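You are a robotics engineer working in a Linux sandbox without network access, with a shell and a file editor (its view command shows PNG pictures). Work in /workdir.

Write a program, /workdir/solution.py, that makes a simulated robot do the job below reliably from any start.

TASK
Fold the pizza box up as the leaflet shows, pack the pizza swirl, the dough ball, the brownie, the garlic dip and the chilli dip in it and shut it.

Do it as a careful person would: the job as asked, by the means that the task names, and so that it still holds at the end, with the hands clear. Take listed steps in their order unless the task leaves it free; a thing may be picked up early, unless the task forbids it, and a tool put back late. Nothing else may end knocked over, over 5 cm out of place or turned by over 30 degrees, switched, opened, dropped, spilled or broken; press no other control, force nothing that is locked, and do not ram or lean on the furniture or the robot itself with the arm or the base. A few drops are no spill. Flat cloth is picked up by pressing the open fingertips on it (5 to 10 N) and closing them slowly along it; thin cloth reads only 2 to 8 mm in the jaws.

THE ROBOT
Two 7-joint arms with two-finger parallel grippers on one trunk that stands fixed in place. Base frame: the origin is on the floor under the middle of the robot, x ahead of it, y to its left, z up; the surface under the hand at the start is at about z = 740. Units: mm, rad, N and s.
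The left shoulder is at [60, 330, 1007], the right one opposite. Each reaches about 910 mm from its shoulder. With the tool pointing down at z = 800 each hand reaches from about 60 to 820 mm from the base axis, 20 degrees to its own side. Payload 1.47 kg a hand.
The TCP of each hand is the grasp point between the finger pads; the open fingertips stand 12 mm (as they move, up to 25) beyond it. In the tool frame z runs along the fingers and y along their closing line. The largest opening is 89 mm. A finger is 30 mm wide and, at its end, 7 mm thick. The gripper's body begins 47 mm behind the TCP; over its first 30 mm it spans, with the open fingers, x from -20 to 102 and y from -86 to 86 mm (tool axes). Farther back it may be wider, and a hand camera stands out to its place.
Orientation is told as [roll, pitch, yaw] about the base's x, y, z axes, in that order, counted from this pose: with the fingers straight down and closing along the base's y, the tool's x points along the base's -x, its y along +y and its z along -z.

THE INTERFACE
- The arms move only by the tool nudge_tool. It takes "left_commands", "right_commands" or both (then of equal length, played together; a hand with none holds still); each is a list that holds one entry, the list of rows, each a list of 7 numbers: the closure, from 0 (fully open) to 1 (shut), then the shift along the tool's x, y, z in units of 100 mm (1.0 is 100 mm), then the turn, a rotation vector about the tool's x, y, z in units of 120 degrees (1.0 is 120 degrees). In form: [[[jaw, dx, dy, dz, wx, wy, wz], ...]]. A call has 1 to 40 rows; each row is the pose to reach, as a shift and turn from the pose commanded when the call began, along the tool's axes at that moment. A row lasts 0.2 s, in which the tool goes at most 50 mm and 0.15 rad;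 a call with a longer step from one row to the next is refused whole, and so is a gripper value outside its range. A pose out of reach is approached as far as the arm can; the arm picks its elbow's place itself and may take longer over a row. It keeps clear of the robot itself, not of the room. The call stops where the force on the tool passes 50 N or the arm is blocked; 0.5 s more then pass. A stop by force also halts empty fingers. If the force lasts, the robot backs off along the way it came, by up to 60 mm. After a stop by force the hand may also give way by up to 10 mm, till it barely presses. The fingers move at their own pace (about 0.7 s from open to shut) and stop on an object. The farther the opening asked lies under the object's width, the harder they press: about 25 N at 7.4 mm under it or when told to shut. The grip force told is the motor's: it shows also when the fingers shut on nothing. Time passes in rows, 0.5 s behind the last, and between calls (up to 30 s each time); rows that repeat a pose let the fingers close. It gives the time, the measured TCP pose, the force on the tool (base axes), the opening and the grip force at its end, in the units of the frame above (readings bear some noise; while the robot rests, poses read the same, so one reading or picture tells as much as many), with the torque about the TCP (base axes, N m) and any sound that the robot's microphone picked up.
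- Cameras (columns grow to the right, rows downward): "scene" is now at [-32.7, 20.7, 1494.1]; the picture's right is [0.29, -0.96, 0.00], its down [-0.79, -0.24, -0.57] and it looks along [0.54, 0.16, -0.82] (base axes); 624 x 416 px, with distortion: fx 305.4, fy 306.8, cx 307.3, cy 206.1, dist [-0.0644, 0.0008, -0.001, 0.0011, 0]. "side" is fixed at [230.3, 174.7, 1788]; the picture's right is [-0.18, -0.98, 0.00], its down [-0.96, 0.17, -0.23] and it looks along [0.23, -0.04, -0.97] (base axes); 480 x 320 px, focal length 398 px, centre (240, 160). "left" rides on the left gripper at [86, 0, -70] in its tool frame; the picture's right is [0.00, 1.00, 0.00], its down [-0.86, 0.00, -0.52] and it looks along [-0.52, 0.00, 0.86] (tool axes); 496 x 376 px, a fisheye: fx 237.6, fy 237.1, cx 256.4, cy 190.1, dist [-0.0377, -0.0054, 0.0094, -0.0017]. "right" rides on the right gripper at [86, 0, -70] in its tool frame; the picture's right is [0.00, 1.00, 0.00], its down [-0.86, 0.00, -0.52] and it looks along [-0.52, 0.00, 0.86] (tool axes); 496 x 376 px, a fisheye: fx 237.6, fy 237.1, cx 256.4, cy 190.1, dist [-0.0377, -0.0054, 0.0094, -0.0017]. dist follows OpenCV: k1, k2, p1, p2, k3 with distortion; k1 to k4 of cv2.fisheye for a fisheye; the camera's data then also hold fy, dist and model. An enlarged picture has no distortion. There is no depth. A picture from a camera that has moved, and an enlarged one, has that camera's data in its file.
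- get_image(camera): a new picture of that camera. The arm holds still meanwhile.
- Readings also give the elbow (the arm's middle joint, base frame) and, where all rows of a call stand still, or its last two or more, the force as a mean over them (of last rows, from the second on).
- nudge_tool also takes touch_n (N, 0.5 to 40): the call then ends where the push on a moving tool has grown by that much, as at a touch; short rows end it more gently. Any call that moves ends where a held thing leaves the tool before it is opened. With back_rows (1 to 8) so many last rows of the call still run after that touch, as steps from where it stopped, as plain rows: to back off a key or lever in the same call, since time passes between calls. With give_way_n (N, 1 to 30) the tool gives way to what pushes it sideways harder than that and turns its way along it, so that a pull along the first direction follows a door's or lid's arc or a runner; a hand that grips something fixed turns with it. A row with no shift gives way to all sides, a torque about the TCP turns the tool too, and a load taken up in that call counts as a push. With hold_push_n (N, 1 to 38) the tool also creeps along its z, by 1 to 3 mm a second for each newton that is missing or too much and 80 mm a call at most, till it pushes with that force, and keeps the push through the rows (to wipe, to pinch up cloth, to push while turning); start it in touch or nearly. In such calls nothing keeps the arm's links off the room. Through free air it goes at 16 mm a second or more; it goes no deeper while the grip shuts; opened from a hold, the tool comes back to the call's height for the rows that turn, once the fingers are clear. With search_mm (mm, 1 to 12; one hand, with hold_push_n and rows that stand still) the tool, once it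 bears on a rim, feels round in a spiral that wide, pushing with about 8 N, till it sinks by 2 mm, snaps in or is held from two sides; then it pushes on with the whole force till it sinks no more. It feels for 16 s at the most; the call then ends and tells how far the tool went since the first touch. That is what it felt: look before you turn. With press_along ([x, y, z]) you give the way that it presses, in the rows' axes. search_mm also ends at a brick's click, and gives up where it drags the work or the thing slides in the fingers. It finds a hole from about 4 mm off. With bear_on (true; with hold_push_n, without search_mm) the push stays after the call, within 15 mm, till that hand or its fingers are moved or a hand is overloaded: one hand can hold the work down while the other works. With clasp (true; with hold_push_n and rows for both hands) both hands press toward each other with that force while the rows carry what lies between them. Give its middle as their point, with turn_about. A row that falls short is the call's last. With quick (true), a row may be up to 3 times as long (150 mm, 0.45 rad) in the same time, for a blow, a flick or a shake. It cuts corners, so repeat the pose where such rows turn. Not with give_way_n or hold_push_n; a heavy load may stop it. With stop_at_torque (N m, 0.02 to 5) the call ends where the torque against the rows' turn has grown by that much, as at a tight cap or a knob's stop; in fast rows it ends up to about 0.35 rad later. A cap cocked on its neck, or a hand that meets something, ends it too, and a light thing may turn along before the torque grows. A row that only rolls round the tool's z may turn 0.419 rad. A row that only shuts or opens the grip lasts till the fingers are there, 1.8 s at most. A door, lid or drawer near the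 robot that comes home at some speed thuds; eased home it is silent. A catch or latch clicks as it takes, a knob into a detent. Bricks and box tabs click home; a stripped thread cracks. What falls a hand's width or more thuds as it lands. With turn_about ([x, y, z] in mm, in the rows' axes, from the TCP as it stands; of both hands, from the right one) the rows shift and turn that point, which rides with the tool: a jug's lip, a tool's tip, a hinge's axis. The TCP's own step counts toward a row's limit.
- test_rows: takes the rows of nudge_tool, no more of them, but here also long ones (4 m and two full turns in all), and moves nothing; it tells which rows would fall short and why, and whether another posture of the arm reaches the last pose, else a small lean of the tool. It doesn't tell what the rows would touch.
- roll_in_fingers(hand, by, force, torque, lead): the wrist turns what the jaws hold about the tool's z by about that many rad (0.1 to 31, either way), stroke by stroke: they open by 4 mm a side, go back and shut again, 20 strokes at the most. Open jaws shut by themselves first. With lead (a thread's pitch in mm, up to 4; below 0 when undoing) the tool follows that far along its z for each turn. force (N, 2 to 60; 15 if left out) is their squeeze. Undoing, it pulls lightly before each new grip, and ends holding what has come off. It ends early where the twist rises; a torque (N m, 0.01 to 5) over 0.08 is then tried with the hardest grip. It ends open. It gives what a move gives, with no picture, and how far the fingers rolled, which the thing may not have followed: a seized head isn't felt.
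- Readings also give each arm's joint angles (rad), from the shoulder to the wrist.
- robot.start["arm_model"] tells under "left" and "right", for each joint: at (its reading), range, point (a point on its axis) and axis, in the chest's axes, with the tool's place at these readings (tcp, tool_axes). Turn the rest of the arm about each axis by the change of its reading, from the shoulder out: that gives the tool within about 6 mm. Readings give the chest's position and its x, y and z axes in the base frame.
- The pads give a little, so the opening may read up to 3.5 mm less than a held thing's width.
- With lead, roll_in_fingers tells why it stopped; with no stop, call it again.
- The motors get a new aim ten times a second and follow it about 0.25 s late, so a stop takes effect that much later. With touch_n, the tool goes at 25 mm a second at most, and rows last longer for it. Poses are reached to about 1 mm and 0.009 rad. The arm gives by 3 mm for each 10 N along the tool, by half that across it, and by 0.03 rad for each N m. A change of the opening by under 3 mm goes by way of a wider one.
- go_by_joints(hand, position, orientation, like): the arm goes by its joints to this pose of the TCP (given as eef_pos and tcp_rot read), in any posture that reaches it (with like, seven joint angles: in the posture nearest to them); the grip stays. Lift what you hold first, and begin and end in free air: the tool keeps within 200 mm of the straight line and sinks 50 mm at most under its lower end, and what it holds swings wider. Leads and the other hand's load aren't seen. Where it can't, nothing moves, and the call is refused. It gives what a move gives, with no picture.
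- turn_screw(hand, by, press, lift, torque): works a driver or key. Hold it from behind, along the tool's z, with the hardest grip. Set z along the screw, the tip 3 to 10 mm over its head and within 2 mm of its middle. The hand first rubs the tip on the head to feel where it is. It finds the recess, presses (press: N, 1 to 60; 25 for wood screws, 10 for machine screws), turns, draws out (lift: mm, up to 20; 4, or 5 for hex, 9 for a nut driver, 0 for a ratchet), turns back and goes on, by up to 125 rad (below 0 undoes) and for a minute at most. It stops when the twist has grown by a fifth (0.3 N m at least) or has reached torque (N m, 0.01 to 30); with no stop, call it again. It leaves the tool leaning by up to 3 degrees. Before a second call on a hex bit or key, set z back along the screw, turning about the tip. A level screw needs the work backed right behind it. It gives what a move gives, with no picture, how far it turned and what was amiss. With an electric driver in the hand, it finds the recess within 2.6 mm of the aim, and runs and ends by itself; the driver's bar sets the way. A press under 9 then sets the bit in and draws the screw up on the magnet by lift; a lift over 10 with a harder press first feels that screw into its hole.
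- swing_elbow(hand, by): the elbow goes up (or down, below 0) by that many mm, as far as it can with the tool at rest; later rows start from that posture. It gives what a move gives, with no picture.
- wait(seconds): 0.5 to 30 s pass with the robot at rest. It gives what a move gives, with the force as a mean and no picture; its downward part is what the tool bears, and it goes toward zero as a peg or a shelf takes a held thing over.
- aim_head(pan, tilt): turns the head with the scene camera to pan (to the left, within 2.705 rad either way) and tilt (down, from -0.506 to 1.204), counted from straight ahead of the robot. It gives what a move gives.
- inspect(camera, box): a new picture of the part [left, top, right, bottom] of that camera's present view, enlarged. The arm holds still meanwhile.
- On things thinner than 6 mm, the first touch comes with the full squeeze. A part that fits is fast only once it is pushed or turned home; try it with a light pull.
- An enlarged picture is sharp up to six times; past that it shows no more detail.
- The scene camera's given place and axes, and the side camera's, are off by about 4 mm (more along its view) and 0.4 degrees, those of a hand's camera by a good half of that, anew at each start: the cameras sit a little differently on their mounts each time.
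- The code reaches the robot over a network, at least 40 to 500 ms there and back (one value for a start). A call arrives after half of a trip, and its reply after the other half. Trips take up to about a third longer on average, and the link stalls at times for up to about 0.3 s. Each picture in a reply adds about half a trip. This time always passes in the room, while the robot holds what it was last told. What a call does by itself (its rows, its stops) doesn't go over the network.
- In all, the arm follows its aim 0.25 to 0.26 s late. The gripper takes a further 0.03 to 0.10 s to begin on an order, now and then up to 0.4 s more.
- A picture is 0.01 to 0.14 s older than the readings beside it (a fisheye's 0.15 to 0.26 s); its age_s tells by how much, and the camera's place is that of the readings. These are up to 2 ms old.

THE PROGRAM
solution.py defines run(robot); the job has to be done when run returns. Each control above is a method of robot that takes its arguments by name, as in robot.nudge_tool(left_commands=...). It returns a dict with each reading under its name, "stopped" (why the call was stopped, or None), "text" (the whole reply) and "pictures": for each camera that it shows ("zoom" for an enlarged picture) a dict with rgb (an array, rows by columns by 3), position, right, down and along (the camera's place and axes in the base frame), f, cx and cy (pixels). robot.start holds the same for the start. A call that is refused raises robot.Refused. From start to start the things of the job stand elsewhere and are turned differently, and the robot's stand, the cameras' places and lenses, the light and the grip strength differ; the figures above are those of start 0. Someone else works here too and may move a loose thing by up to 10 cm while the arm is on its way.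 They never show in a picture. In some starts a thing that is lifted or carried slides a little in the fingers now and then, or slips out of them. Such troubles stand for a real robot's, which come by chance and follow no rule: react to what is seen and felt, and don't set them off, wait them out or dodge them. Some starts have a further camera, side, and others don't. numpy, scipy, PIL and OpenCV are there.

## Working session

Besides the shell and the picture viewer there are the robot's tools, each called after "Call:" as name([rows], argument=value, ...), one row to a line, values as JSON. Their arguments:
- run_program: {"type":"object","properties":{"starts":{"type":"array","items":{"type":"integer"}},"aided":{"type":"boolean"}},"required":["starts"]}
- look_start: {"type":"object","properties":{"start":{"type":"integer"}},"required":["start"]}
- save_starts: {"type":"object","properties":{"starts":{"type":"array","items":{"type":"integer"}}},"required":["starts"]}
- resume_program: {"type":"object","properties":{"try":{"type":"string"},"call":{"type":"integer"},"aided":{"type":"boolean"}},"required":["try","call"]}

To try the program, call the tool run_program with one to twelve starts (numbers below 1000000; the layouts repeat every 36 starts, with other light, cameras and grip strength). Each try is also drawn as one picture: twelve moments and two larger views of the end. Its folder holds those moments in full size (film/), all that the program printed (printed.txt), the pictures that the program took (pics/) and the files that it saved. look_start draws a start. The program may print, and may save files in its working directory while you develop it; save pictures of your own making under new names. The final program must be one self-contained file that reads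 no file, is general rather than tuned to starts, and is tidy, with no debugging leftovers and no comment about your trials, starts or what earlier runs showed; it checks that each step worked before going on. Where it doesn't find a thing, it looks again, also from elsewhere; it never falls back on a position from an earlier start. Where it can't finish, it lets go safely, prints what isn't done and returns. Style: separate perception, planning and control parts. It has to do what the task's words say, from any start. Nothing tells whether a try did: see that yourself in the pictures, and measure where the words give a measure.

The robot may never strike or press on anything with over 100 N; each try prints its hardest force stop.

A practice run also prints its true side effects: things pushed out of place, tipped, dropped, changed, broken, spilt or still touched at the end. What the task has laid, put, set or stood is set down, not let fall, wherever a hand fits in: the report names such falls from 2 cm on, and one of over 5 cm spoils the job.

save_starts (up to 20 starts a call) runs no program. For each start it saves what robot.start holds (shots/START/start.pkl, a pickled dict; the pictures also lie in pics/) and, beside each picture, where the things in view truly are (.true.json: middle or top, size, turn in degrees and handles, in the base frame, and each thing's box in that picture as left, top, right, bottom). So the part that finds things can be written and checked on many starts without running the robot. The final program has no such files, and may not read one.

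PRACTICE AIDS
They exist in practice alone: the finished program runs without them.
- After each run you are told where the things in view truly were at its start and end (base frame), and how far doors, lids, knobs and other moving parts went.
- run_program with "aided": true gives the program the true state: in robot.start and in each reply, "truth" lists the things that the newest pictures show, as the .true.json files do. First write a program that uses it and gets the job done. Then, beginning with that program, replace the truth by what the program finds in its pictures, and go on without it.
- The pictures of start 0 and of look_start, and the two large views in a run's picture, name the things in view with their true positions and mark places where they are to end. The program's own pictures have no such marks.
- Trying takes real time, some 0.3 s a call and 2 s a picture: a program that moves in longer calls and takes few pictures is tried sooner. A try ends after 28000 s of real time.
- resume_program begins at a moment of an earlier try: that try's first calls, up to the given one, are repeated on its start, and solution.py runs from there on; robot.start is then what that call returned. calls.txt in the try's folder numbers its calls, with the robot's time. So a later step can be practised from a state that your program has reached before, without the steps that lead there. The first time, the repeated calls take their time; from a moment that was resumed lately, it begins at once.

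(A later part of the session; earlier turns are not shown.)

```bash
cd /workdir; ls; ls dev src; wc -l src/*; cat src/p0_model* src/p2_plan*
```

```text
dev
geo.py
lay0.png
lay1.png
leaf.png
pics
rect.png
runs
sheet_scene0.png
sheet_scene1.png
sheet_side0.png
sheet_side1.png
shots
solution.py
src
start0
summ.py
v.png
dev:
build.py
e1.py
e10.py
e11.py
e12.py
e2.py
e3.py
e4.py
e5.py
e6.py
e7.py
e8.py
e9.py
ed.py
fitk.py
fitk2.py
grect.py
layouts.py
lib0.py
lib1.py
lib2.py
lib3.py
lib4.py
log.py
old_solution_046.py
ov.py
rect.py
rooms.pkl
sheet.py
src_051
t1.py
t2.py
t3.py
t4.py
t5.py
t6.py
t7.py
t8.py
t9.py
wrap.py
x1.py
x2.py

src:
p0_model.py
p1_see.py
p2_plan.py
p3_ctl.py
p4_job.py
  220 src/p0_model.py
  422 src/p1_see.py
  359 src/p2_plan.py
  269 src/p3_ctl.py
  415 src/p4_job.py
 1685 total
"""Fold a flat pizza box, pack five things in it and shut it, with two arms.

The file has five parts: models (card, arms), perception, planning, control and the job.

Box frame: origin on the table under the middle of the box's floor, Y toward the front wall,
X toward the far side wall, Z up. Lengths are in mm, angles in degrees, forces in N.
"""
import re
from collections import namedtuple
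from contextlib import suppress
from functools import partial

import cv2
import numpy as np
from scipy.optimize import least_squares
from scipy.spatial.transform import Rotation

# =============================================================================================
# Models
# =============================================================================================

HANDS = ("left", "right")
OTHER = {"left": "right", "right": "left"}
TABLE_Z = 740.0
CARD = 3.0
X, Y, Z = np.eye(3)


class Trouble(Exception):
    """A step did not work."""


def vec(*values):
    return np.array(values, float)


def sin(angle):
    return np.sin(np.radians(angle))


def cos(angle):
    return np.cos(np.radians(angle))


def unit(v):
    return v / np.maximum(np.linalg.norm(v, axis=-1, keepdims=True), 1e-9)


def turn(axis, angle):
    return Rotation.from_rotvec(np.asarray(axis) * np.radians(angle)).as_matrix()


def wrap(angle, middle=0.0):
    return (angle - middle + 180) % 360 - 180 + middle


class Frame:
    """A place and a heading on the table."""

    def __init__(self, x=0.0, y=0.0, yaw=0.0):
        self.x, self.y, self.yaw = x, y, yaw
        self.origin = vec(x, y, TABLE_Z)
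        self.axes = turn(Z, yaw)

    def to_base(self, points):
        return np.asarray(points, float) @ self.axes.T + self.origin

    def from_base(self, points):
        return (np.asarray(points, float) - self.origin) @ self.axes

    def gap(self, other):
        """How far the two frames' boxes lie apart, the turn counted at the lid."""
        return np.hypot(self.x - other.x, self.y - other.y) + 4 * abs(wrap(self.yaw - other.yaw))


class Panel:
    """One flat piece of the blank, with the crease that joins it to its parent."""

    def __init__(self, parent, hinge, out, outline):
        self.parent, self.hinge, self.out = parent, vec(*hinge, CARD / 2), out
        self.outline = np.array(outline, float)
        self.length = np.max((self.outline - self.hinge[:2]) @ out[:2])
        sense = np.sign(cv2.contourArea(self.outline.astype(np.float32), True))
        rim, normal = [], []
        for a, b in zip(self.outline, np.roll(self.outline, -1, 0)):
            count = max(1, round(np.linalg.norm(b - a) / 4))
            along = unit(b - a)
            rim += [a + (b - a) * (i + 0.5) / count for i in range(count)]
            normal += [sense * vec(along[1], -along[0])] * count
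        self.rim = np.c_[rim, np.zeros(len(rim))]
        self.normal = np.c_[normal, np.zeros(len(rim))]
        low, high = self.outline.min(0), self.outline.max(0)
        grid = np.mgrid[low[0] + 2:high[0]:7, low[1] + 2:high[1]:7].reshape(2, -1).T
        inner = [p for p in grid if cv2.pointPolygonTest(self.outline.astype(np.float32), tuple(p), True) > 1.5]
        self.face = np.c_[np.r_[inner, (self.rim - 1.5 * self.normal)[:, :2]], np.full(len(inner) + len(rim), CARD / 2)]


def die_cut():
    """The blank's panels, parents first."""
    def strip(half, y0, y1):
        return [(-half, y0), (half, y0), (half, y1), (-half, y1)]

    tabbed = [(87.2, 206.7), (67, 206.7), (65, 209.8), (36, 209.8), (34, 206.7)]
    panels = {
        "floor": Panel(None, (0, 0), Y, strip(91.5, -96.5, 96.5)),
        "front wall": Panel("floor", (0, 96.5), Y, strip(92.5, 96.5, 149.5)),
        "wall top": Panel("front wall", (0, 149.5), Y, strip(88.7, 149.5, 156.3)),
        "inner wall": Panel("wall top", (0, 156.3), Y, [(-87.2, 156.3), (87.2, 156.3)] + tabbed + [(-x, y) for x, y in tabbed[::-1]]),
        "back wall": Panel("floor", (0, -96.5), -Y, strip(91.4, -149.7, -96.5)),
        "lid": Panel("back wall", (0, -149.7), -Y, strip(88.2, -333, -149.7)),
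        "flap": Panel("lid", (0, -333), -Y, [(-82, -333), (82, -333), (70.5, -377.5), (-70.5, -377.5)]),
    }
    side = [(91.5, -93.5), (144.4, -93.5), (144.4, 93.5), (91.5, 93.5)]
    ear = [(94.8, 93.3), (142.4, 93.3), (142.4, 133), (132.6, 153), (94.8, 153)]
    wing = [(87, -156), (97, -158.4), (105, -164.5), (114, -174), (123, -188.5), (131.8, -205), (131.8, -309),
            (87, -326)]
    for name, s in (("far", 1), ("near", -1)):
        panels[f"{name} side"] = Panel("floor", (91.5 * s, 0), s * X, np.multiply(side, (s, 1)))
        panels[f"{name} wing"] = Panel("lid", (87 * s, -260), s * X, np.multiply(wing, (s, 1)))
        for end, e in (("front", 1), ("back", -1)):
            panels[f"{name} {end} ear"] = Panel(f"{name} side", (118 * s, 93.3 * e), e * Y, np.multiply(ear, (s, e)))
    return panels


PANELS = die_cut()


def folded(angles):
    """For each panel, the rotation and shift that carry it from the flat blank to its place."""
    places = {}
    for name, panel in PANELS.items():
        rot, shift = places.get(panel.parent, (np.eye(3), np.zeros(3)))
        own = turn(np.cross(panel.out, Z), angles.get(name, 0.0))
        places[name] = rot @ own, rot @ (panel.hinge - own @ panel.hinge) + shift
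    return places


def placed(places, name, points):
    rot, shift = places[name]
    return points @ rot.T + shift


def carried_by(name):
    """A panel and all that hang on it."""
    return [name] + [n for child, p in PANELS.items() if p.parent == name for n in carried_by(child)]


Food = namedtuple("Food", "length width height")
FOODS = {
    "pizza swirl": Food(53, 53, 23),
    "dough ball": Food(46, 46, 29),
    "brownie": Food(48, 42, 21),
    "garlic dip": Food(47, 47, 24),
    "chilli dip": Food(47, 47, 24),
}
BOARD = 10.0

TOOL_DOWN = np.diag([-1.0, 1.0, -1.0])
FULL_OPENING = 89.0
WRIST = vec(0, 0, -271)
HAND_PARTS = [(WRIST, 55), (vec(86, 0, -90), 30), (vec(-70, 0, -120), 24), (vec(0, 48, -85), 38), (vec(0, -48, -85), 38),
              (vec(0, 55, -45), 20), (vec(0, -55, -45), 20)]
NEAREST, REACH = 230.0, 715.0


def finger_reach(opening):
    """How far the fingertips stand beyond the TCP: the fingers swing on parallel links."""
    return np.sqrt(55 ** 2 - (opening / 2 - 9.035) ** 2) - 30.04


class ArmModel:
    """Kinematics and springiness of one arm."""

    JOINT_GIVE = vec(0.8, 1.2, 1.3, 0.8, 1.5, 2.0, 1.0) * 1e-6

    def __init__(self, start, hand):
        model, chest = start["arm_model"][hand], vec(*start["chest position"])
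        self.zero, self.axes = vec(*model["at"]), unit(np.array(model["axis"], float))
        self.points = np.array(model["point"]) + chest
        self.tcp = vec(*model["tcp"]) + chest
        self.shoulder = self.points[0]

    def chain(self, joints):
        """The joints' axes and points, and the TCP, at these joint angles."""
        rot, shift, axes, points = np.eye(3), np.zeros(3), [], []
        for axis, point, change in zip(self.axes, self.points, np.array(joints) - self.zero):
            axes.append(rot @ axis)
            points.append(rot @ point + shift)
            step = Rotation.from_rotvec(axes[-1] * change).as_matrix()
            rot, shift = step @ rot, step @ (shift - points[-1]) + points[-1]
        return np.array(axes), np.array(points), rot @ self.tcp + shift

    def give(self, joints):
        """How far the tool yields to a force, in mm per N, as a matrix in base axes."""
        axes, points, tcp = self.chain(joints)
        jacobian = np.cross(axes, tcp + 22 * unit(tcp - points[6]) - points).T
        return jacobian @ np.diag(self.JOINT_GIVE) @ jacobian.T + 0.2 * np.eye(3)


def tool_pose(reading, hand):
    rot = Rotation.from_euler("xyz", reading[f"{hand}_tcp_rot"]).as_matrix() @ TOOL_DOWN
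    return vec(*reading[f"{hand}_eef_pos"]), rot


def robot_capsules(arms, reading):
    """Both arms and grippers as (end, end, radius, owner), for telling what they hide."""
    capsules = []
    for hand, arm in arms.items():
        _, p, _ = arm.chain(reading[f"{hand}_joint angles"])
        tcp, rot = tool_pose(reading, hand)
        half = reading[f"{hand}_width"] / 2
        capsules += [(p[0] - 270 * Z, p[0], 75, None), (p[0], p[3], 85, None), (p[3], p[4], 95, None),
                     (p[4], p[6], 65, hand)]
        parts = [((0, -35, -72), (0, 35, -72), 38, None), ((0, -25, -120), (0, 25, -120), 42, hand),
                 ((86, 0, -70), (30, 0, -110), 24, hand), ((-70, 0, -100), (-30, 0, -120), 24, hand)]
        for s in (-1, 1):
            parts += [((0, s * (half + 4), 16), (0, s * (half + 8), -20), 19, None),
                      ((0, s * (half + 14), -20), (0, s * (half / 2 + 36), -50), 22, None)]
        capsules += [(tcp + rot @ a, tcp + rot @ b, r, owner) for a, b, r, owner in parts]
    return capsules


# =============================================================================================
# Planning
# =============================================================================================

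def pose(point, yaw, lean=(0, 0), opening=0.0, pad=0.0):
    """A hand's pose in the box frame, as one array that can be interpolated.

    `point` is the middle between the fingertips or, with `pad` at +-1, the end of one finger's pad.
    `lean` is a level vector: the way and the angle by which the back of the hand leans.
    """
    return np.r_[point, yaw, lean[:2], opening, pad].astype(float)


def pad_pose(point, out, yaw, lean, opening):
    """The pad of the finger on the side `out` ends at `point`, and the hand leans that way."""
    return pose(point, yaw, lean * out, opening, np.sign(out @ turn(Z, yaw) @ Y))


def changed(original, point=None, shift=(0, 0, 0), height=None, opening=None):
    new = original.copy()
    new[:3] = np.add(original[:3] if point is None else point, shift)
    new[2] = new[2] if height is None else height
    new[6] = new[6] if opening is None else opening
    return new


def pose_to_tool(frame, p):
    rot = frame.axes @ turn(vec(-p[5], p[4], 0), 1) @ turn(Z, p[3]) @ TOOL_DOWN
    return frame.to_base(p[:3]) - rot @ vec(0, p[7] * p[6] / 2, finger_reach(p[6])), rot, p[6]


def tool_to_pose(frame, tcp, rot, opening, pad, yaw_near):
    back = -frame.axes.T @ rot[:, 2]
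    lean = np.degrees(np.arccos(np.clip(back[2], -1, 1))) * unit(back[:2])
    upright = turn(vec(lean[1], -lean[0], 0), 1) @ frame.axes.T @ rot @ TOOL_DOWN
    point = frame.from_base(tcp + rot @ vec(0, pad * opening / 2, finger_reach(opening)))
    return pose(point, wrap(np.degrees(np.arctan2(upright[1, 0], upright[0, 0])), yaw_near), lean, opening, pad)


def body_of(p, part):
    """Where a point of the hand is, given in tool axes from between the fingertips."""
    return p[:3] + turn(vec(-p[5], p[4], 0), 1) @ turn(Z, p[3]) @ TOOL_DOWN @ (part - vec(0, p[7] * p[6] / 2, 0))


def line(a, b):
    return np.linspace(a, b, int(np.linalg.norm(np.subtract(a, b)) / 15) + 2)


def upright(angle):
    return Y * cos(angle) + Z * sin(angle)


# ---- Holding the card down -------------------------------------------------------------------

Hold = namedtuple("Hold", "hand spot force aside")

BACK_HINGE = PANELS["back wall"].hinge
CLEAR_OF_LID = pose((0, -430, 190), -180, (0, -10))

FLOOR_BY_RIGHT = Hold("right", pose((-48, 0, CARD), 0, (-18, 0)), 32, pose((135, 0, 100), -90, opening=40))
FLOOR_BY_LEFT = Hold("left", pose((45, -50, CARD), -180, (18, 0)), 32, pose((-135, -50, 100), -90, opening=40))
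TRAY_BY_RIGHT = Hold("right", pose((-10, -30, CARD), 0, (-15, -10)), 34, pose((135, -40, 95), -180))
TRAY_BY_LEFT = Hold("left", pose((0, 45, CARD), -180, (0, 18)), 24, pose((-60, -200, 130), -90))
LID_BY_LEFT = Hold("left", pose((0, -245, CARD), -180, (0, 30)), 35, CLEAR_OF_LID)


def lid_arc(angles):
    """The holding fingertips on the lid, when that and the back wall stand at these angles."""
    return [changed(LID_BY_LEFT.spot, BACK_HINGE + 148.5 * upright(180 - a) + 2 * upright(90 - a)) for a in angles]


# ---- Folding a panel that lies flat ----------------------------------------------------------

FOLD_OPENING = 40.0


class Crease:
    """How one hand folds a panel: the card springs back by about a third, so it is bent well past its place.

    It is kept at `over` for `seconds`, and has to stay at `least`.
    """

    def __init__(self, name, hold, yaw, over=90, seconds=0, least=0, depth=10, hinge=None, length=None, lean=20):
        panel = PANELS[name]
        self.name, self.hold, self.hand, self.yaw = name, hold, OTHER[hold.hand], yaw
        self.over, self.seconds, self.least = over, seconds, least
        self.depth, self.lean, self.out = depth, lean, panel.out
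        self.hinge = panel.hinge * (1, 1, 0) if hinge is None else vec(*hinge, 0)
        self.length = length or panel.length

    def along(self, angle):
        return self.out * cos(angle) + Z * sin(angle)

    def pad_at(self, point, lean=None):
        return pad_pose(point, self.out, self.yaw, self.lean if lean is None else lean, FOLD_OPENING)

    def beside(self, gap, height, lean=None):
        return self.pad_at(self.hinge + self.out * (self.length + gap) + height * Z, lean)

    def behind(self, angle):
        """The pad behind the panel when that stands at this angle."""
        contact = max(angle, 90 - self.lean)
        edge = self.hinge + CARD / 2 * Z + self.length * self.along(angle)
        return self.pad_at(edge - self.depth * self.along(contact) + CARD / 2 * self.along(contact - 90))

    def sweep(self, start, end):
        return [self.behind(a) for a in np.linspace(start, end, int(abs(end - start) / 9) + 2)]


FAR_SIDE = Crease("far side", FLOOR_BY_RIGHT, -90, over=154, seconds=10, least=50, depth=12)
NEAR_SIDE = Crease("near side", FLOOR_BY_LEFT, -90, over=154, seconds=10, least=50, depth=12, hinge=(-91.5, -50))
INNER_WALL = Crease("inner wall", TRAY_BY_RIGHT, -180, hinge=(0, 151), length=55.7)
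BACK_WALL = Crease("back wall", TRAY_BY_LEFT, -180, over=110, depth=20, length=276, lean=45)
NEAR_WING = Crease("near wing", LID_BY_LEFT, -270, over=164, seconds=5, least=50)
FAR_WING = Crease("far wing", LID_BY_LEFT, -270, over=164, seconds=5, least=50)
FLAP = Crease("flap", LID_BY_LEFT, -180, over=100, seconds=2, least=20)

EARS = {"near back ear": TRAY_BY_LEFT, "far back ear": TRAY_BY_LEFT,
        "far front ear": TRAY_BY_RIGHT, "near front ear": TRAY_BY_RIGHT}


def ear_path(name):
    """Shut fingers sweep an ear of a standing side wall far in: the way down to it, in, and out again."""
    side, end = 1 if "far" in name else -1, 1 if "front" in name else -1

    def behind(angle, gap=0.0, height=14):
        along, normal = vec(-side * sin(angle), end * cos(angle), 0), vec(side * cos(angle), end * sin(angle), 0)
        point = vec(92 * side, 93.3 * end, height) + 35 * along + normal * (gap + 1.5 + np.abs(normal) @ (15, 11, 0))
        lean = 8 if name == "near front ear" else 10 * side * np.clip(angle / 90, 0, 1)
        return pose(point, -180 if end > 0 else 0, (lean, 8 * end))

    return ([behind(-50, 9, 85), behind(-50, 9)],
            [behind(a) for a in list(range(-45, 0, 15)) + list(range(0, 156, 5))],
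            [behind(a) for a in range(155, 69, -10)] + [behind(70, 25), behind(70, 25, 85)])


# ---- The double front wall -------------------------------------------------------------------

def on_inner_wall(front, top, inner, distance):
    """A point of the inner wall's outer face, at these angles of the three creases."""
    total = front + top + inner
    return (PANELS["front wall"].hinge + 53 * upright(front) + 6.8 * upright(front + top)
            + distance * upright(total) + CARD / 2 * upright(total - 90))


def front_pose(point, opening, lean):
    return pad_pose(point, Y, -180, lean, opening)


def front_raise_path():
    """One pad goes under the lifted inner wall and creases the front wall upright: the way under, up and off."""
    under = [front_pose((0, 214, 7), 40, 20), front_pose((0, 196, 7), 40, 20)]
    up = [front_pose(on_inner_wall(a, 12, 22, 28), 40, 35 - a / 7) for a in range(10, 91, 10)]
    away = [front_pose(on_inner_wall(a, 12, 22, 28), 40, 22) for a in range(90, 39, -10)]
    return under, up, away + [front_pose((0, 195, 78), 46, 25), front_pose((25, 220, 75), 46, 28)]


def front_roll_path():
    """The outer pad stays on the front wall while the inner fingertip rolls the inner wall over the ears."""
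    def stage(front, top, inner, distance, lean, opening=None):
        tip = on_inner_wall(front, top, inner, distance) + 48 * X
        opening = opening or (97.5 - tip[1]) / cos(lean)
        return front_pose(tip + opening * upright(-lean), opening, lean)

    return ([front_pose((48, 220, 75), 46, 28), front_pose((48, 212, 50), 46, 30)]
            + [stage(a, 13, 10, 31, lean, 46) for a, lean in ((50, 48), (60, 55), (75, 55), (85, 55))],
            [stage(90, *s) for s in ((28, 17, 31, 55), (40, 19, 32, 46), (50, 20, 33, 38), (62, 21, 34, 30),
                                     (73, 22, 35, 22), (83, 25, 36, 14), (88, 32, 37, 8), (88, 47, 38, 3),
                                     (88, 62, 39, 0), (88, 75, 40, 0))] + [front_pose((48, 98.5, 18), 11, 0)])


ROUND_FRONT_WALL = pose((48, 93.3, 19), -180, (15, 0), 6.5)
ON_FRONT_WALL = pose((-52, 90, 58), -90, (-10, -18))


# ---- Packing ---------------------------------------------------------------------------------

SLOTS = {"brownie": (0, 32), "pizza swirl": (33, -35), "dough ball": (-33, -35),
         "garlic dip": (-52, 32), "chilli dip": (52, 32)}
CARRY_HEIGHT = 76.0
TRAY_WALLS = np.concatenate([line((-92, 92 * s, 0), (92, 92 * s, 0)) for s in (-1, 1)]
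                            + [line((92 * s, -92, 0), (92 * s, 92, 0)) for s in (-1, 1)])

Grasp = namedtuple("Grasp", "yaw tilt width")


def gripping(point, yaw, tilt, opening):
    """A pose that is tilted about the line along which the fingers close."""
    return pose(point, yaw, tilt * turn(Z, yaw) @ X, opening)


def choose_grasp(name, sighting, shoulder, obstacles, wall):
    """A grasp from above, in base axes, within reach and clear of the wall and of these (point, radius) obstacles."""
    food, away = FOODS[name], sighting.point - shoulder
    natural = np.degrees(np.arctan2(away[1], away[0])) - 180
    turns = [(natural + a, food.length) for a in range(-130, 131, 10)]
    if name == "brownie":
        turns = [(wrap(sighting.yaw + a, natural), food.length if a % 180 else food.width) for a in range(0, 360, 90)]

    def cost(grasp):
        p = gripping(sighting.point * (1, 1, 0), grasp.yaw, grasp.tilt, grasp.width + 20)
        fingers = [body_of(p, vec(x, s * (grasp.width / 2 + 16), 0)) for s in (-1, 1) for x in (-12, 12)]
        gap = min([np.linalg.norm((f - point)[:2]) - radius for f in fingers for point, radius in obstacles] + [15])
        to_wall = min(wall - body_of(p, part)[1] - radius for part, radius in HAND_PARTS)
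        span = np.linalg.norm((body_of(p, WRIST) - shoulder)[:2])
        to_side = 70 - SLOTS[name][0] * np.sign(-grasp.tilt) - abs(grasp.tilt)
        lacking = sum(max(0, -room) for room in (to_wall - 8, REACH - 20 - span, span - NEAREST, to_side,
                                                 150 - abs(grasp.yaw - natural)))
        return 30 * lacking - 10 * gap + 0.2 * abs(grasp.yaw - natural) + 2 * abs(grasp.tilt)

    return min((Grasp(yaw, tilt, width) for yaw, width in turns for tilt in range(-36, 37, 4)), key=cost)


def fits_in_box(name, x, y, contents):
    """Whether a food that lies there is on the box's floor and leaves room for the lid's wings and flap."""
    radius = FOODS[name].length / 2
    return (max(abs(x), y, -y - 12) + radius < 82
            and all(np.hypot(x - u, y - v) > radius + FOODS[n].width / 2 - 9 for n, (u, v) in contents.items()))


def choose_slot(name, contents):
    """The place nearest to the food's own slot at which it and the fingers keep clear of what is in the box."""
    radius = FOODS[name].length / 2
    x, y = np.mgrid[-52:53, -50:46]
    cost = 0.1 * np.hypot(x - SLOTS[name][0], y - SLOTS[name][1]) + 9 * np.maximum(abs(x) + radius - 76, 0)
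    for other, (u, v) in contents.items():
        from_body = np.hypot(x - u, y - v) - radius
        from_fingers = np.hypot(np.maximum(abs(x - u) - 15, 0), np.maximum(abs(abs(y - v) - radius - 6) - 6, 0))
        cost += np.maximum(FOODS[other].width / 2 + 3 - np.minimum(from_body, from_fingers), 0)
    return vec(x.flat[np.argmin(cost)], y.flat[np.argmin(cost)])


# ---- Shutting --------------------------------------------------------------------------------

LID_HINGE = BACK_HINGE + 53 * Z


def shut_fingers_on(point, normal, lean):
    """The right hand's shut fingers, leaning back, against a panel's face at `point`."""
    back, side = upright(90 + lean), upright(lean)
    stand_off = max(abs(half * side @ normal) - k * back @ normal for k, half in ((0, 6.5), (8.5, 13)))
    return pad_pose(point + normal * (CARD / 2 + stand_off), -Y, -180, lean, 0)


def under_lid(angle):
    return shut_fingers_on(BACK_HINGE + 222 * upright(180 - angle), upright(270 - angle), min(60, 15 + 2 * angle))


def on_lid(slope, distance, opening, lean):
    """The right hand's upper finger on the lid; as it opens, the lower finger gets behind the back wall."""
    point, normal = LID_HINGE + distance * upright(slope), upright(slope + 90)
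    if opening == 0:
        return shut_fingers_on(point, normal, lean)
    point = point + normal * (CARD / 2 + 7 * max(0, sin(slope - lean))) - opening * upright(lean)
    return pad_pose(point, -Y, -180, lean, opening)


def on_flap(slope, angle, distance, lean):
    """The left hand's lower pad on the flap."""
    point = LID_HINGE + 183.3 * upright(slope) + distance * upright(slope - angle)
    return front_pose(point + CARD / 2 * upright(slope - angle + 90), 30, lean)


BEFORE_FRONT_WALL = pose((0, 120, 38), -180, (0, 60))
LID_LOWERING = [on_lid(*s) for s in ((78, 162, 0, 60), (65, 150, 0, 55), (55, 140, 0, 48), (47, 128, 20, 42),
                                     (40, 105, 60, 34), (33, 82, 85, 28), (25, 71, 83, 37))]
LID_FOLLOWING = [on_lid(18, 60, 77, 40), on_lid(11, 50, 70, 43)]
FLAP_TUCKING = [on_flap(*s) for s in ((25, 70, 23, 50), (23, 90, 23, 50), (21, 110, 23, 55), (18, 124, 23, 60),
                                      (14, 125, 21, 60), (11, 123, 20, 60))]


# ---- Where the box has to lie ----------------------------------------------------------------

Needs = namedtuple("Needs", "clear borne off_edge wrists")

TRAY = ["floor", "back wall", "lid", "flap", "far wing", "near wing"]
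DRAG_SPOTS = {"left": pose((0, 122, CARD), -180, (0, 15)), "right": pose((0, -123, CARD), -180, (0, -8))}
PULL_GRIP = pose((0, 93.3, 22), -180, opening=5)


def needs_of(panels, poses, clear=(), borne=(), off_edge=()):
    """What a step asks of the box's place.

    These `panels` and the `clear` points keep off other things, the `borne` points lie over the table,
    the `off_edge` points lie well on or well off it, and the hands reach these `poses`.
    """
    rim = np.concatenate([PANELS[name].rim + 4 * PANELS[name].normal for name in panels])
    rim = np.r_[rim[flat_depth(Frame(), rim) < 0][::6], line((-100, 105, 0), (100, 105, 0))]
    return Needs(np.vstack([rim, *clear]), np.vstack([(-60, 90, 0), (-60, -90, 0), *borne]), np.reshape(off_edge, (-1, 3)),
                 {hand: np.array([body_of(p, WRIST) for p in path]) for hand, path in poses.items()})


def crease_needs(crease, panels, room, breadth=45):
    """For folding a panel: the hand wants `room` beyond its edge, over this `breadth` to either side."""
    edge, across, hold = crease.hinge + crease.length * crease.out, np.cross(Z, crease.out), crease.hold
    return needs_of(panels, {crease.hand: [crease.beside(9, 5), crease.behind(crease.over)], hold.hand: [hold.spot]},
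                    [line(edge + room * crease.out - breadth * across, edge + room * crease.out + breadth * across)],
                    [hold.spot[:3] - 20 * X], line(edge - 15 * across, edge + 15 * across))


def ear_needs(name):
    hold, (down, inward, _) = EARS[name], ear_path(name)
    around = [down[1][:3] + 40 * turn(Z, a) @ X for a in range(0, 360, 45)] + [body_of(down[1], 70 * X)]
    return needs_of(PANELS, {OTHER[hold.hand]: down + inward[::6], hold.hand: [hold.spot]}, around, [hold.spot[:3] - 20 * X])


def front_needs():
    catch, roll = front_roll_path()
    return needs_of(PANELS, {"left": [INNER_WALL.beside(9, 5)] + catch + roll[::3], "right": [TRAY_BY_RIGHT.spot, ON_FRONT_WALL]},
                    [line((-25, 235, 0), (25, 235, 0))], [ON_FRONT_WALL[:3] - 15 * X])


def packing_needs():
    return needs_of(TRAY, {"left": FLAP_TUCKING + [BEFORE_FRONT_WALL, pose((-52, 32, 0), -180, (-15, 0))],
                           "right": LID_LOWERING + [under_lid(20), under_lid(90)]},
                    [line((-40, 150, 0), (40, 150, 0))], [(-100, 96, 0), (-100, -96, 0)])


def leeway(room, arms, needs, origins, yaw):
    """For boxes at these origins, the least room in mm that any of the needs has to spare."""
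    def at(points):
        return origins[:, None] + points @ turn(Z, yaw).T

    from_edge = room.inland(at(needs.off_edge))
    spare = [room.clearance(at(needs.clear)), room.inland(at(needs.borne)), np.maximum(from_edge - 22, -10 - from_edge)]
    for hand, wrists in needs.wrists.items():
        wrists = at(wrists)
        own, other = (np.linalg.norm((wrists - arms[h].shoulder)[..., :2], axis=-1) for h in (hand, OTHER[hand]))
        spare += [REACH - own, own - NEAREST, other - 185, wrists[..., 0] - 155, room.wall - 72 - wrists[..., 1]]
    return np.concatenate(spare, axis=1).min(1, initial=3 * (16 - abs(yaw)))


def choose_place(room, arms, needs, now):
    """The place that serves the longest run of steps with these needs, with the most to spare."""
    origins = table_grid(np.arange(300, 660, 5.0), np.arange(-20, 340, 5.0), 0).reshape(-1, 3)
    yaws = np.arange(-12, 13, 4)
    score = -0.1 * yaws[:, None] ** 2 - 0.03 * np.linalg.norm(origins - now.origin, axis=1)
    score += 0.3 * np.minimum(room.inland(origins) - 160, 0)
    serves = np.ones(score.shape, bool)
    for need in needs:
        spare = np.array([leeway(room, arms, need, origins, yaw) for yaw in yaws])
        serves &= spare > min(1, spare.max() - 4)
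        if not serves.any():
            break
        score += serves * (200 + np.minimum(spare, 15))
    i, j = np.unravel_index(np.argmax(score), score.shape)
    return Frame(*origins[j, :2], yaws[i])


def slide_path(grip, frame, goal, overshoot=0.0):
    """The poses of a hand that stays on its spot of the box while the box goes to the goal, and `overshoot` mm on."""
    path, gap = [], frame.gap(goal)
    for share in np.linspace(0, 1 + overshoot / gap, int(gap / 20) + 2)[1:]:
        swing = share * wrap(goal.yaw - frame.yaw)
        stage = Frame(frame.x + share * (goal.x - frame.x), frame.y + share * (goal.y - frame.y), frame.yaw + swing)
        path.append(pose(frame.from_base(stage.to_base(grip[:3])), grip[3] + swing, turn(Z, swing)[:2, :2] @ grip[4:6], grip[6]))
    return path
```

```bash
cd /workdir; cat src/p3_ctl*
```

```text
# =============================================================================================
# Control
# =============================================================================================

class Hands:
    """Moves the arms through poses given in the box frame, and does the moves that go by feel."""

    def __init__(self, robot, arms, eyes):
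        self.robot, self.arms, self.eyes = robot, arms, eyes
        self.reading = robot.start
        self.aim = {hand: (*tool_pose(self.reading, hand), self.opening(hand)) for hand in HANDS}
        self.pressing, self.carrying, self.clicks = set(), False, 0

    # ---- Readings ----

    def opening(self, hand):
        return float(np.clip(self.reading[f"{hand}_width"], 0, FULL_OPENING))

    def force(self, hand, mean=False):
        force = (mean and self.reading.get(f"{hand}_mean force")) or self.reading[f"{hand}_contact_force"]
        return vec(*force) @ self.eyes.frame.axes

    def give(self, hand):
        axes = self.eyes.frame.axes
        return axes.T @ self.arms[hand].give(self.reading[f"{hand}_joint angles"]) @ axes

    def as_pose(self, hand, tool, pad):
        joints, arm, frame = self.reading[f"{hand}_joint angles"], self.arms[hand], self.eyes.frame
        axes, points, _ = arm.chain(joints)
        away = points[5] - arm.shoulder
        twist = -joints[6] * np.sign(axes[6] @ tool[1][:, 2])
        return tool_to_pose(frame, *tool, pad, np.degrees(np.arctan2(away[1], away[0]) + twist) - 180 - frame.yaw)

    def aimed(self, hand, pad=0.0):
        return self.as_pose(hand, self.aim[hand], pad)

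    def measured(self, hand, pad=0.0):
        return self.as_pose(hand, (*tool_pose(self.reading, hand), self.opening(hand)), pad)

    # ---- Plain moves ----

    def rows(self, paths, step):
        """Cuts the hands' paths, played together, into rows of (tcp, rotation, opening)."""
        frame = self.eyes.frame
        last = {hand: self.aimed(hand, path[0][7]) for hand, path in paths.items()}
        rows = []
        for i in range(max(map(len, paths.values()))):
            goal = {hand: path[min(i, len(path) - 1)] for hand, path in paths.items()}
            changes = [goal[hand] - last[hand] for hand in paths]
            count = int(np.ceil(max(max(np.linalg.norm(d[:3]) / step, abs(d[6]) / max(step, 8),
                                        (abs(d[3]) + np.hypot(*d[4:6])) / 7.5, 0.1) for d in changes)))
            rows += [{hand: pose_to_tool(frame, last[hand] + (goal[hand] - last[hand]) * k / count) for hand in paths}
                     for k in range(1, count + 1)]
            last = goal
        return rows

    def send(self, rows, **options):
        commands = {}
        for hand in rows[0]:
            tcp, rot, _ = self.aim[hand]
            commands[f"{hand}_commands"] = [[
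                [float(np.clip(1 - opening / FULL_OPENING, 0, 1)), *((p - tcp) @ rot / 100).tolist(),
                 *(Rotation.from_matrix(rot.T @ r).as_rotvec() / np.radians(120)).tolist()]
                for p, r, opening in (row[hand] for row in rows)]]
        self.reading = self.eyes.reading = self.robot.nudge_tool(**commands, **options)
        self.clicks += sum(text.count("click") for text in self.reading["text"].split("\n") if text.startswith("heard"))
        self.aim.update(rows[-1])
        stopped = self.reading["stopped"]
        if stopped and "left the tool" in stopped:
            for hand in self.pressing - set(rows[0]):
                aim = self.aim[hand]
                self.take_aim(hand)
                self.send([{hand: aim}] * 3)
        return stopped

    def take_aim(self, hand, loaded=False):
        """Sets the hand's aim from its reading, where the robot has changed it or the two have drifted apart."""
        tcp, rot = tool_pose(self.reading, hand)
        if loaded:
            tcp = tcp - self.eyes.frame.axes @ self.give(hand) @ self.force(hand)
        self.aim[hand] = (tcp, rot, self.aim[hand][2])

    def move(self, step=40.0, rest=0, touch=None, **paths):
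        """Plays paths (left=[poses], right=[poses]) at `step` mm a row, then `rest` still rows.

        With `touch` (N) the move ends where the hand meets something; the result tells whether it did.
        """
        rows = self.rows(paths, step)
        rows += rows[-1:] * rest
        while rows:
            count = next((i for i, row in enumerate(rows) if i == 40 or any(
                np.trace(self.aim[h][1].T @ row[h][1]) < -0.7 for h in paths)), len(rows))
            stopped = self.send(rows[:count], **({"touch_n": touch} if touch else {}))
            if stopped:
                row = re.search(r"row (\d+)", stopped)
                count = min(int(row.group(1)), count) if row else count
                self.aim.update(rows[count - 1])
                touched = "as much as was asked" in stopped
                for hand in paths:
                    self.take_aim(hand, loaded=touched)
                if touched:
                    return True
                if "left the tool" not in stopped:
                    raise Trouble(stopped)
                if self.carrying:
                    self.carrying = False
                    raise Trouble("it has slipped out of the fingers")
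                if count < len(rows):
                    self.move(step=step, **{h: [self.as_pose(h, rows[count - 1][h], 0)] for h in paths})
            else:
                self.check_arrival(paths)
            rows = rows[count:]
        return False

    def check_arrival(self, hands):
        for hand in hands:
            tcp, rot = tool_pose(self.reading, hand)
            miss, load = np.linalg.norm(tcp - self.aim[hand][0]), np.linalg.norm(self.force(hand))
            short = re.search(f"{hand} hand out of reach.*", self.reading["text"])
            if short and miss > 4 + load:
                raise Trouble(short.group(0))
            if load < 1.6 and (miss > 1.5 or Rotation.from_matrix(rot.T @ self.aim[hand][1]).magnitude() > 0.015):
                self.take_aim(hand)

    def wait(self, seconds):
        self.reading = self.eyes.reading = self.robot.wait(seconds=seconds)

    def raise_elbows(self):
        """Swings up the elbow of a free arm that has drifted sideways, where it could meet the wall."""
        for hand in set(HANDS) - self.pressing:
            arm = self.arms[hand]
            points = arm.chain(self.reading[f"{hand}_joint angles"])[1] - arm.shoulder
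            if abs(points[3] @ unit(np.cross(Z, points[5]))) > 70:
                self.reading = self.eyes.reading = self.robot.swing_elbow(hand=hand, by=200)
                self.take_aim(hand)

    def travel(self, height=90.0, **goals):
        """Goes up to a safe height, across, and down to the goals."""
        paths = {}
        for hand, goal in goals.items():
            start = self.aimed(hand, goal[7])
            paths[hand] = [changed(start, height=max(start[2], height)), changed(goal, height=max(goal[2], height)), goal]
        self.move(**paths)

    # ---- Moves by feel ----

    def push(self, hand, path, direction, force, rest, **options):
        """Plays a path while the tool creeps along `direction` so as to keep pushing with `force`."""
        rows = self.rows({hand: path}, 20)
        along = self.eyes.frame.axes @ direction @ self.aim[hand][1]
        stopped = self.send(rows + rows[-1:] * rest, hold_push_n=float(force), press_along=along.tolist(), **options)
        self.take_aim(hand, loaded=not stopped)
        if stopped and "left the tool" not in stopped:
            raise Trouble(stopped)

    def touch_down(self, hand, spot):
        self.move(**{hand: [changed(spot, shift=8 * Z)]})
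        self.pressing.add(hand)
        if not self.move(step=2, touch=3, **{hand: [changed(spot, shift=-7 * Z)]}):
            raise Trouble("the fingertips found nothing to press on")

    def hold_down(self, hand, spot, load):
        """Presses the card with shut fingertips till they bear `load`: the aim goes as far past it as the arm yields."""
        shares = (1.0, 1.0) if hand in self.pressing else (0.6, 1.0, 1.0)
        if hand not in self.pressing:
            self.touch_down(hand, spot)
        for share in shares:
            missing = share * load - self.force(hand, mean=True)
            if np.linalg.norm(missing) > 2.5:
                self.move(step=5, rest=3, **{hand: [changed(self.aimed(hand), shift=-self.give(hand) @ missing)]})

    def let_go(self, *hands):
        """Takes the push off along the way that the arm has yielded, so that the card stays put."""
        spots = {hand: changed(self.aimed(hand), self.measured(hand)[:3]) for hand in hands if hand in self.pressing}
        self.pressing -= set(hands)
        if spots:
            self.move(step=6, **{hand: [spot, changed(spot, shift=9 * Z)] for hand, spot in spots.items()})

    def back_out(self, hand):
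        """Draws a hand out of whatever it was doing: back along its fingers, then up."""
        now = self.measured(hand)
        if now[2] < 95:
            loose = changed(now, opening=now[6] + 12 * (2 < now[6] < 70))
            back = changed(loose, body_of(loose, -30 * Z))
            self.move(step=10, **{hand: [loose, back, changed(back, height=max(back[2], 110))]})

    def drag(self, goal, force=13):
        """Slides the flat card to `goal` under the fingertips of both hands."""
        frame, paths = self.eyes.frame, {}
        self.move(**{hand: [changed(spot, shift=20 * Z)] for hand, spot in DRAG_SPOTS.items()})
        for hand, spot in DRAG_SPOTS.items():
            self.touch_down(hand, spot)
        for hand, spot in DRAG_SPOTS.items():
            path = slide_path(spot, frame, goal, 5 + 0.05 * frame.gap(goal))
            push = self.give(hand) @ (force * Z)
            pull = self.give(hand) @ (0.3 * force * unit(path[-1][:3] - spot[:3]))
            paths[hand] = [changed(spot, shift=-push)] * 2 + [changed(p, shift=pull - push) for p in path]
        self.move(step=8, rest=1, **paths)
        self.let_go(*HANDS)
        self.move(**{hand: [changed(self.aimed(hand), height=100)] for hand in HANDS})

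    def pull(self, goal):
        """Slides the box to `goal` by its front wall."""
        self.move(step=15, left=[changed(PULL_GRIP, opening=36)])
        self.move(step=8, rest=2, left=[PULL_GRIP])
        path = slide_path(PULL_GRIP, self.eyes.frame, goal)
        self.move(step=8, rest=1, left=path)
        self.move(step=15, left=[changed(path[-1], opening=36), changed(path[-1], height=100, opening=36)])

    def lift_edge(self, crease, angles, force, overhangs):
        """Lifts a panel off the table by friction: a pad presses on its cut edge and follows its arc.

        Gives the last angle at which the edge was on the pad, or None if no edge was met.
        """
        hand, out, length = crease.hand, crease.out, crease.length
        start = crease.beside(6, -1.5, 15) if overhangs else crease.beside(6, 0.7, 6)
        self.travel(**{hand: changed(start, shift=2 * out + 9 * Z)})
        self.move(step=3, rest=2, **{hand: [changed(start, shift=-self.give(hand) @ (3 * Z))]})
        creep = unit(np.minimum(-self.give(hand) @ out, vec(np.inf, np.inf, 0)))
        self.push(hand, [self.aimed(hand, start[7])], creep, -creep @ (force * out + 0.45 * force * Z), 11)
        flat = self.measured(hand, start[7])[:3]
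        if self.force(hand) @ out < 0.4 * force or abs((flat - crease.hinge) @ out - length) > 8:
            return None

        def arc(goal):
            """The pad's place and the panel's angle now, and the way from there to the angle `goal`."""
            point = self.measured(hand, start[7])[:3]
            arm = point - flat + length * out
            now = np.degrees(np.arctan2(arm[2], arm @ out))
            return now, [(s, point + length * (crease.along(now + (goal - now) * s) - crease.along(now)))
                         for s in (0.25, 0.5, 0.75, 1)]

        for before, angle in zip((0, *angles), angles):
            now, way = arc(angle)
            load = force * crease.along(angle) - min(250, 14 * angle) / length * crease.along(angle + 90)
            self.take_aim(hand)
            spring = self.give(hand) @ (self.force(hand) - load)
            self.push(hand, [changed(start, p + spring * s) for s, p in way], -crease.along((angle + now) / 2), force, 2)
            if self.force(hand) @ crease.along(angle) < 0.3 * force:
                return before
        spring = self.give(hand) @ self.force(hand)
        path = [changed(start, p - (1 - s) * spring) for s, p in arc(angles[-1] - 22)[1]]
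        self.move(**{hand: path + [changed(path[-1], shift=15 * out)]})
        return angles[-1]

    def bend_over(self, crease, angle):
        """Gets a pad under a lifted panel, bends it to `angle` and keeps it there. Gives its resistance."""
        hand, end = crease.hand, crease.behind(angle)
        self.move(step=8, **{hand: [crease.beside(9, 5)]})
        self.move(step=8, rest=2, **{hand: [crease.beside(-4, 5)] + crease.sweep(30, angle)})
        for _ in range(round(crease.seconds / 1.7)):
            miss = (end - self.measured(hand, end[7]))[:3] * (np.linalg.norm(self.force(hand)) < 18)
            miss *= 0.8 * min(1, 6 / max(np.linalg.norm(miss), 0.1))
            self.move(rest=5, **{hand: [changed(self.aimed(hand, end[7]), shift=miss)]})
        resistance = self.force(hand, mean=True) @ crease.along(angle - 90)
        clear = crease.hinge + 35 * crease.out
        self.move(step=15, **{hand: crease.sweep(angle, 70) + [crease.pad_at(clear + 45 * Z), crease.pad_at(clear + 90 * Z, 12)]})
        return resistance

    def set_down(self):
        """Lowers what the left hand carries till it stands, lets go of it and rises."""
        self.move(step=3, touch=2, left=[changed(self.aimed("left"), height=1)])
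        self.carrying = False
        down = self.measured("left")
        print('     down', down[:3].round(1), self.force('left').round(1))
        self.move(step=3, rest=2, left=[changed(down, shift=0.5 * Z, opening=down[6] + 8)])
        self.move(step=15, left=[changed(self.aimed("left"), height=CARRY_HEIGHT)])
```

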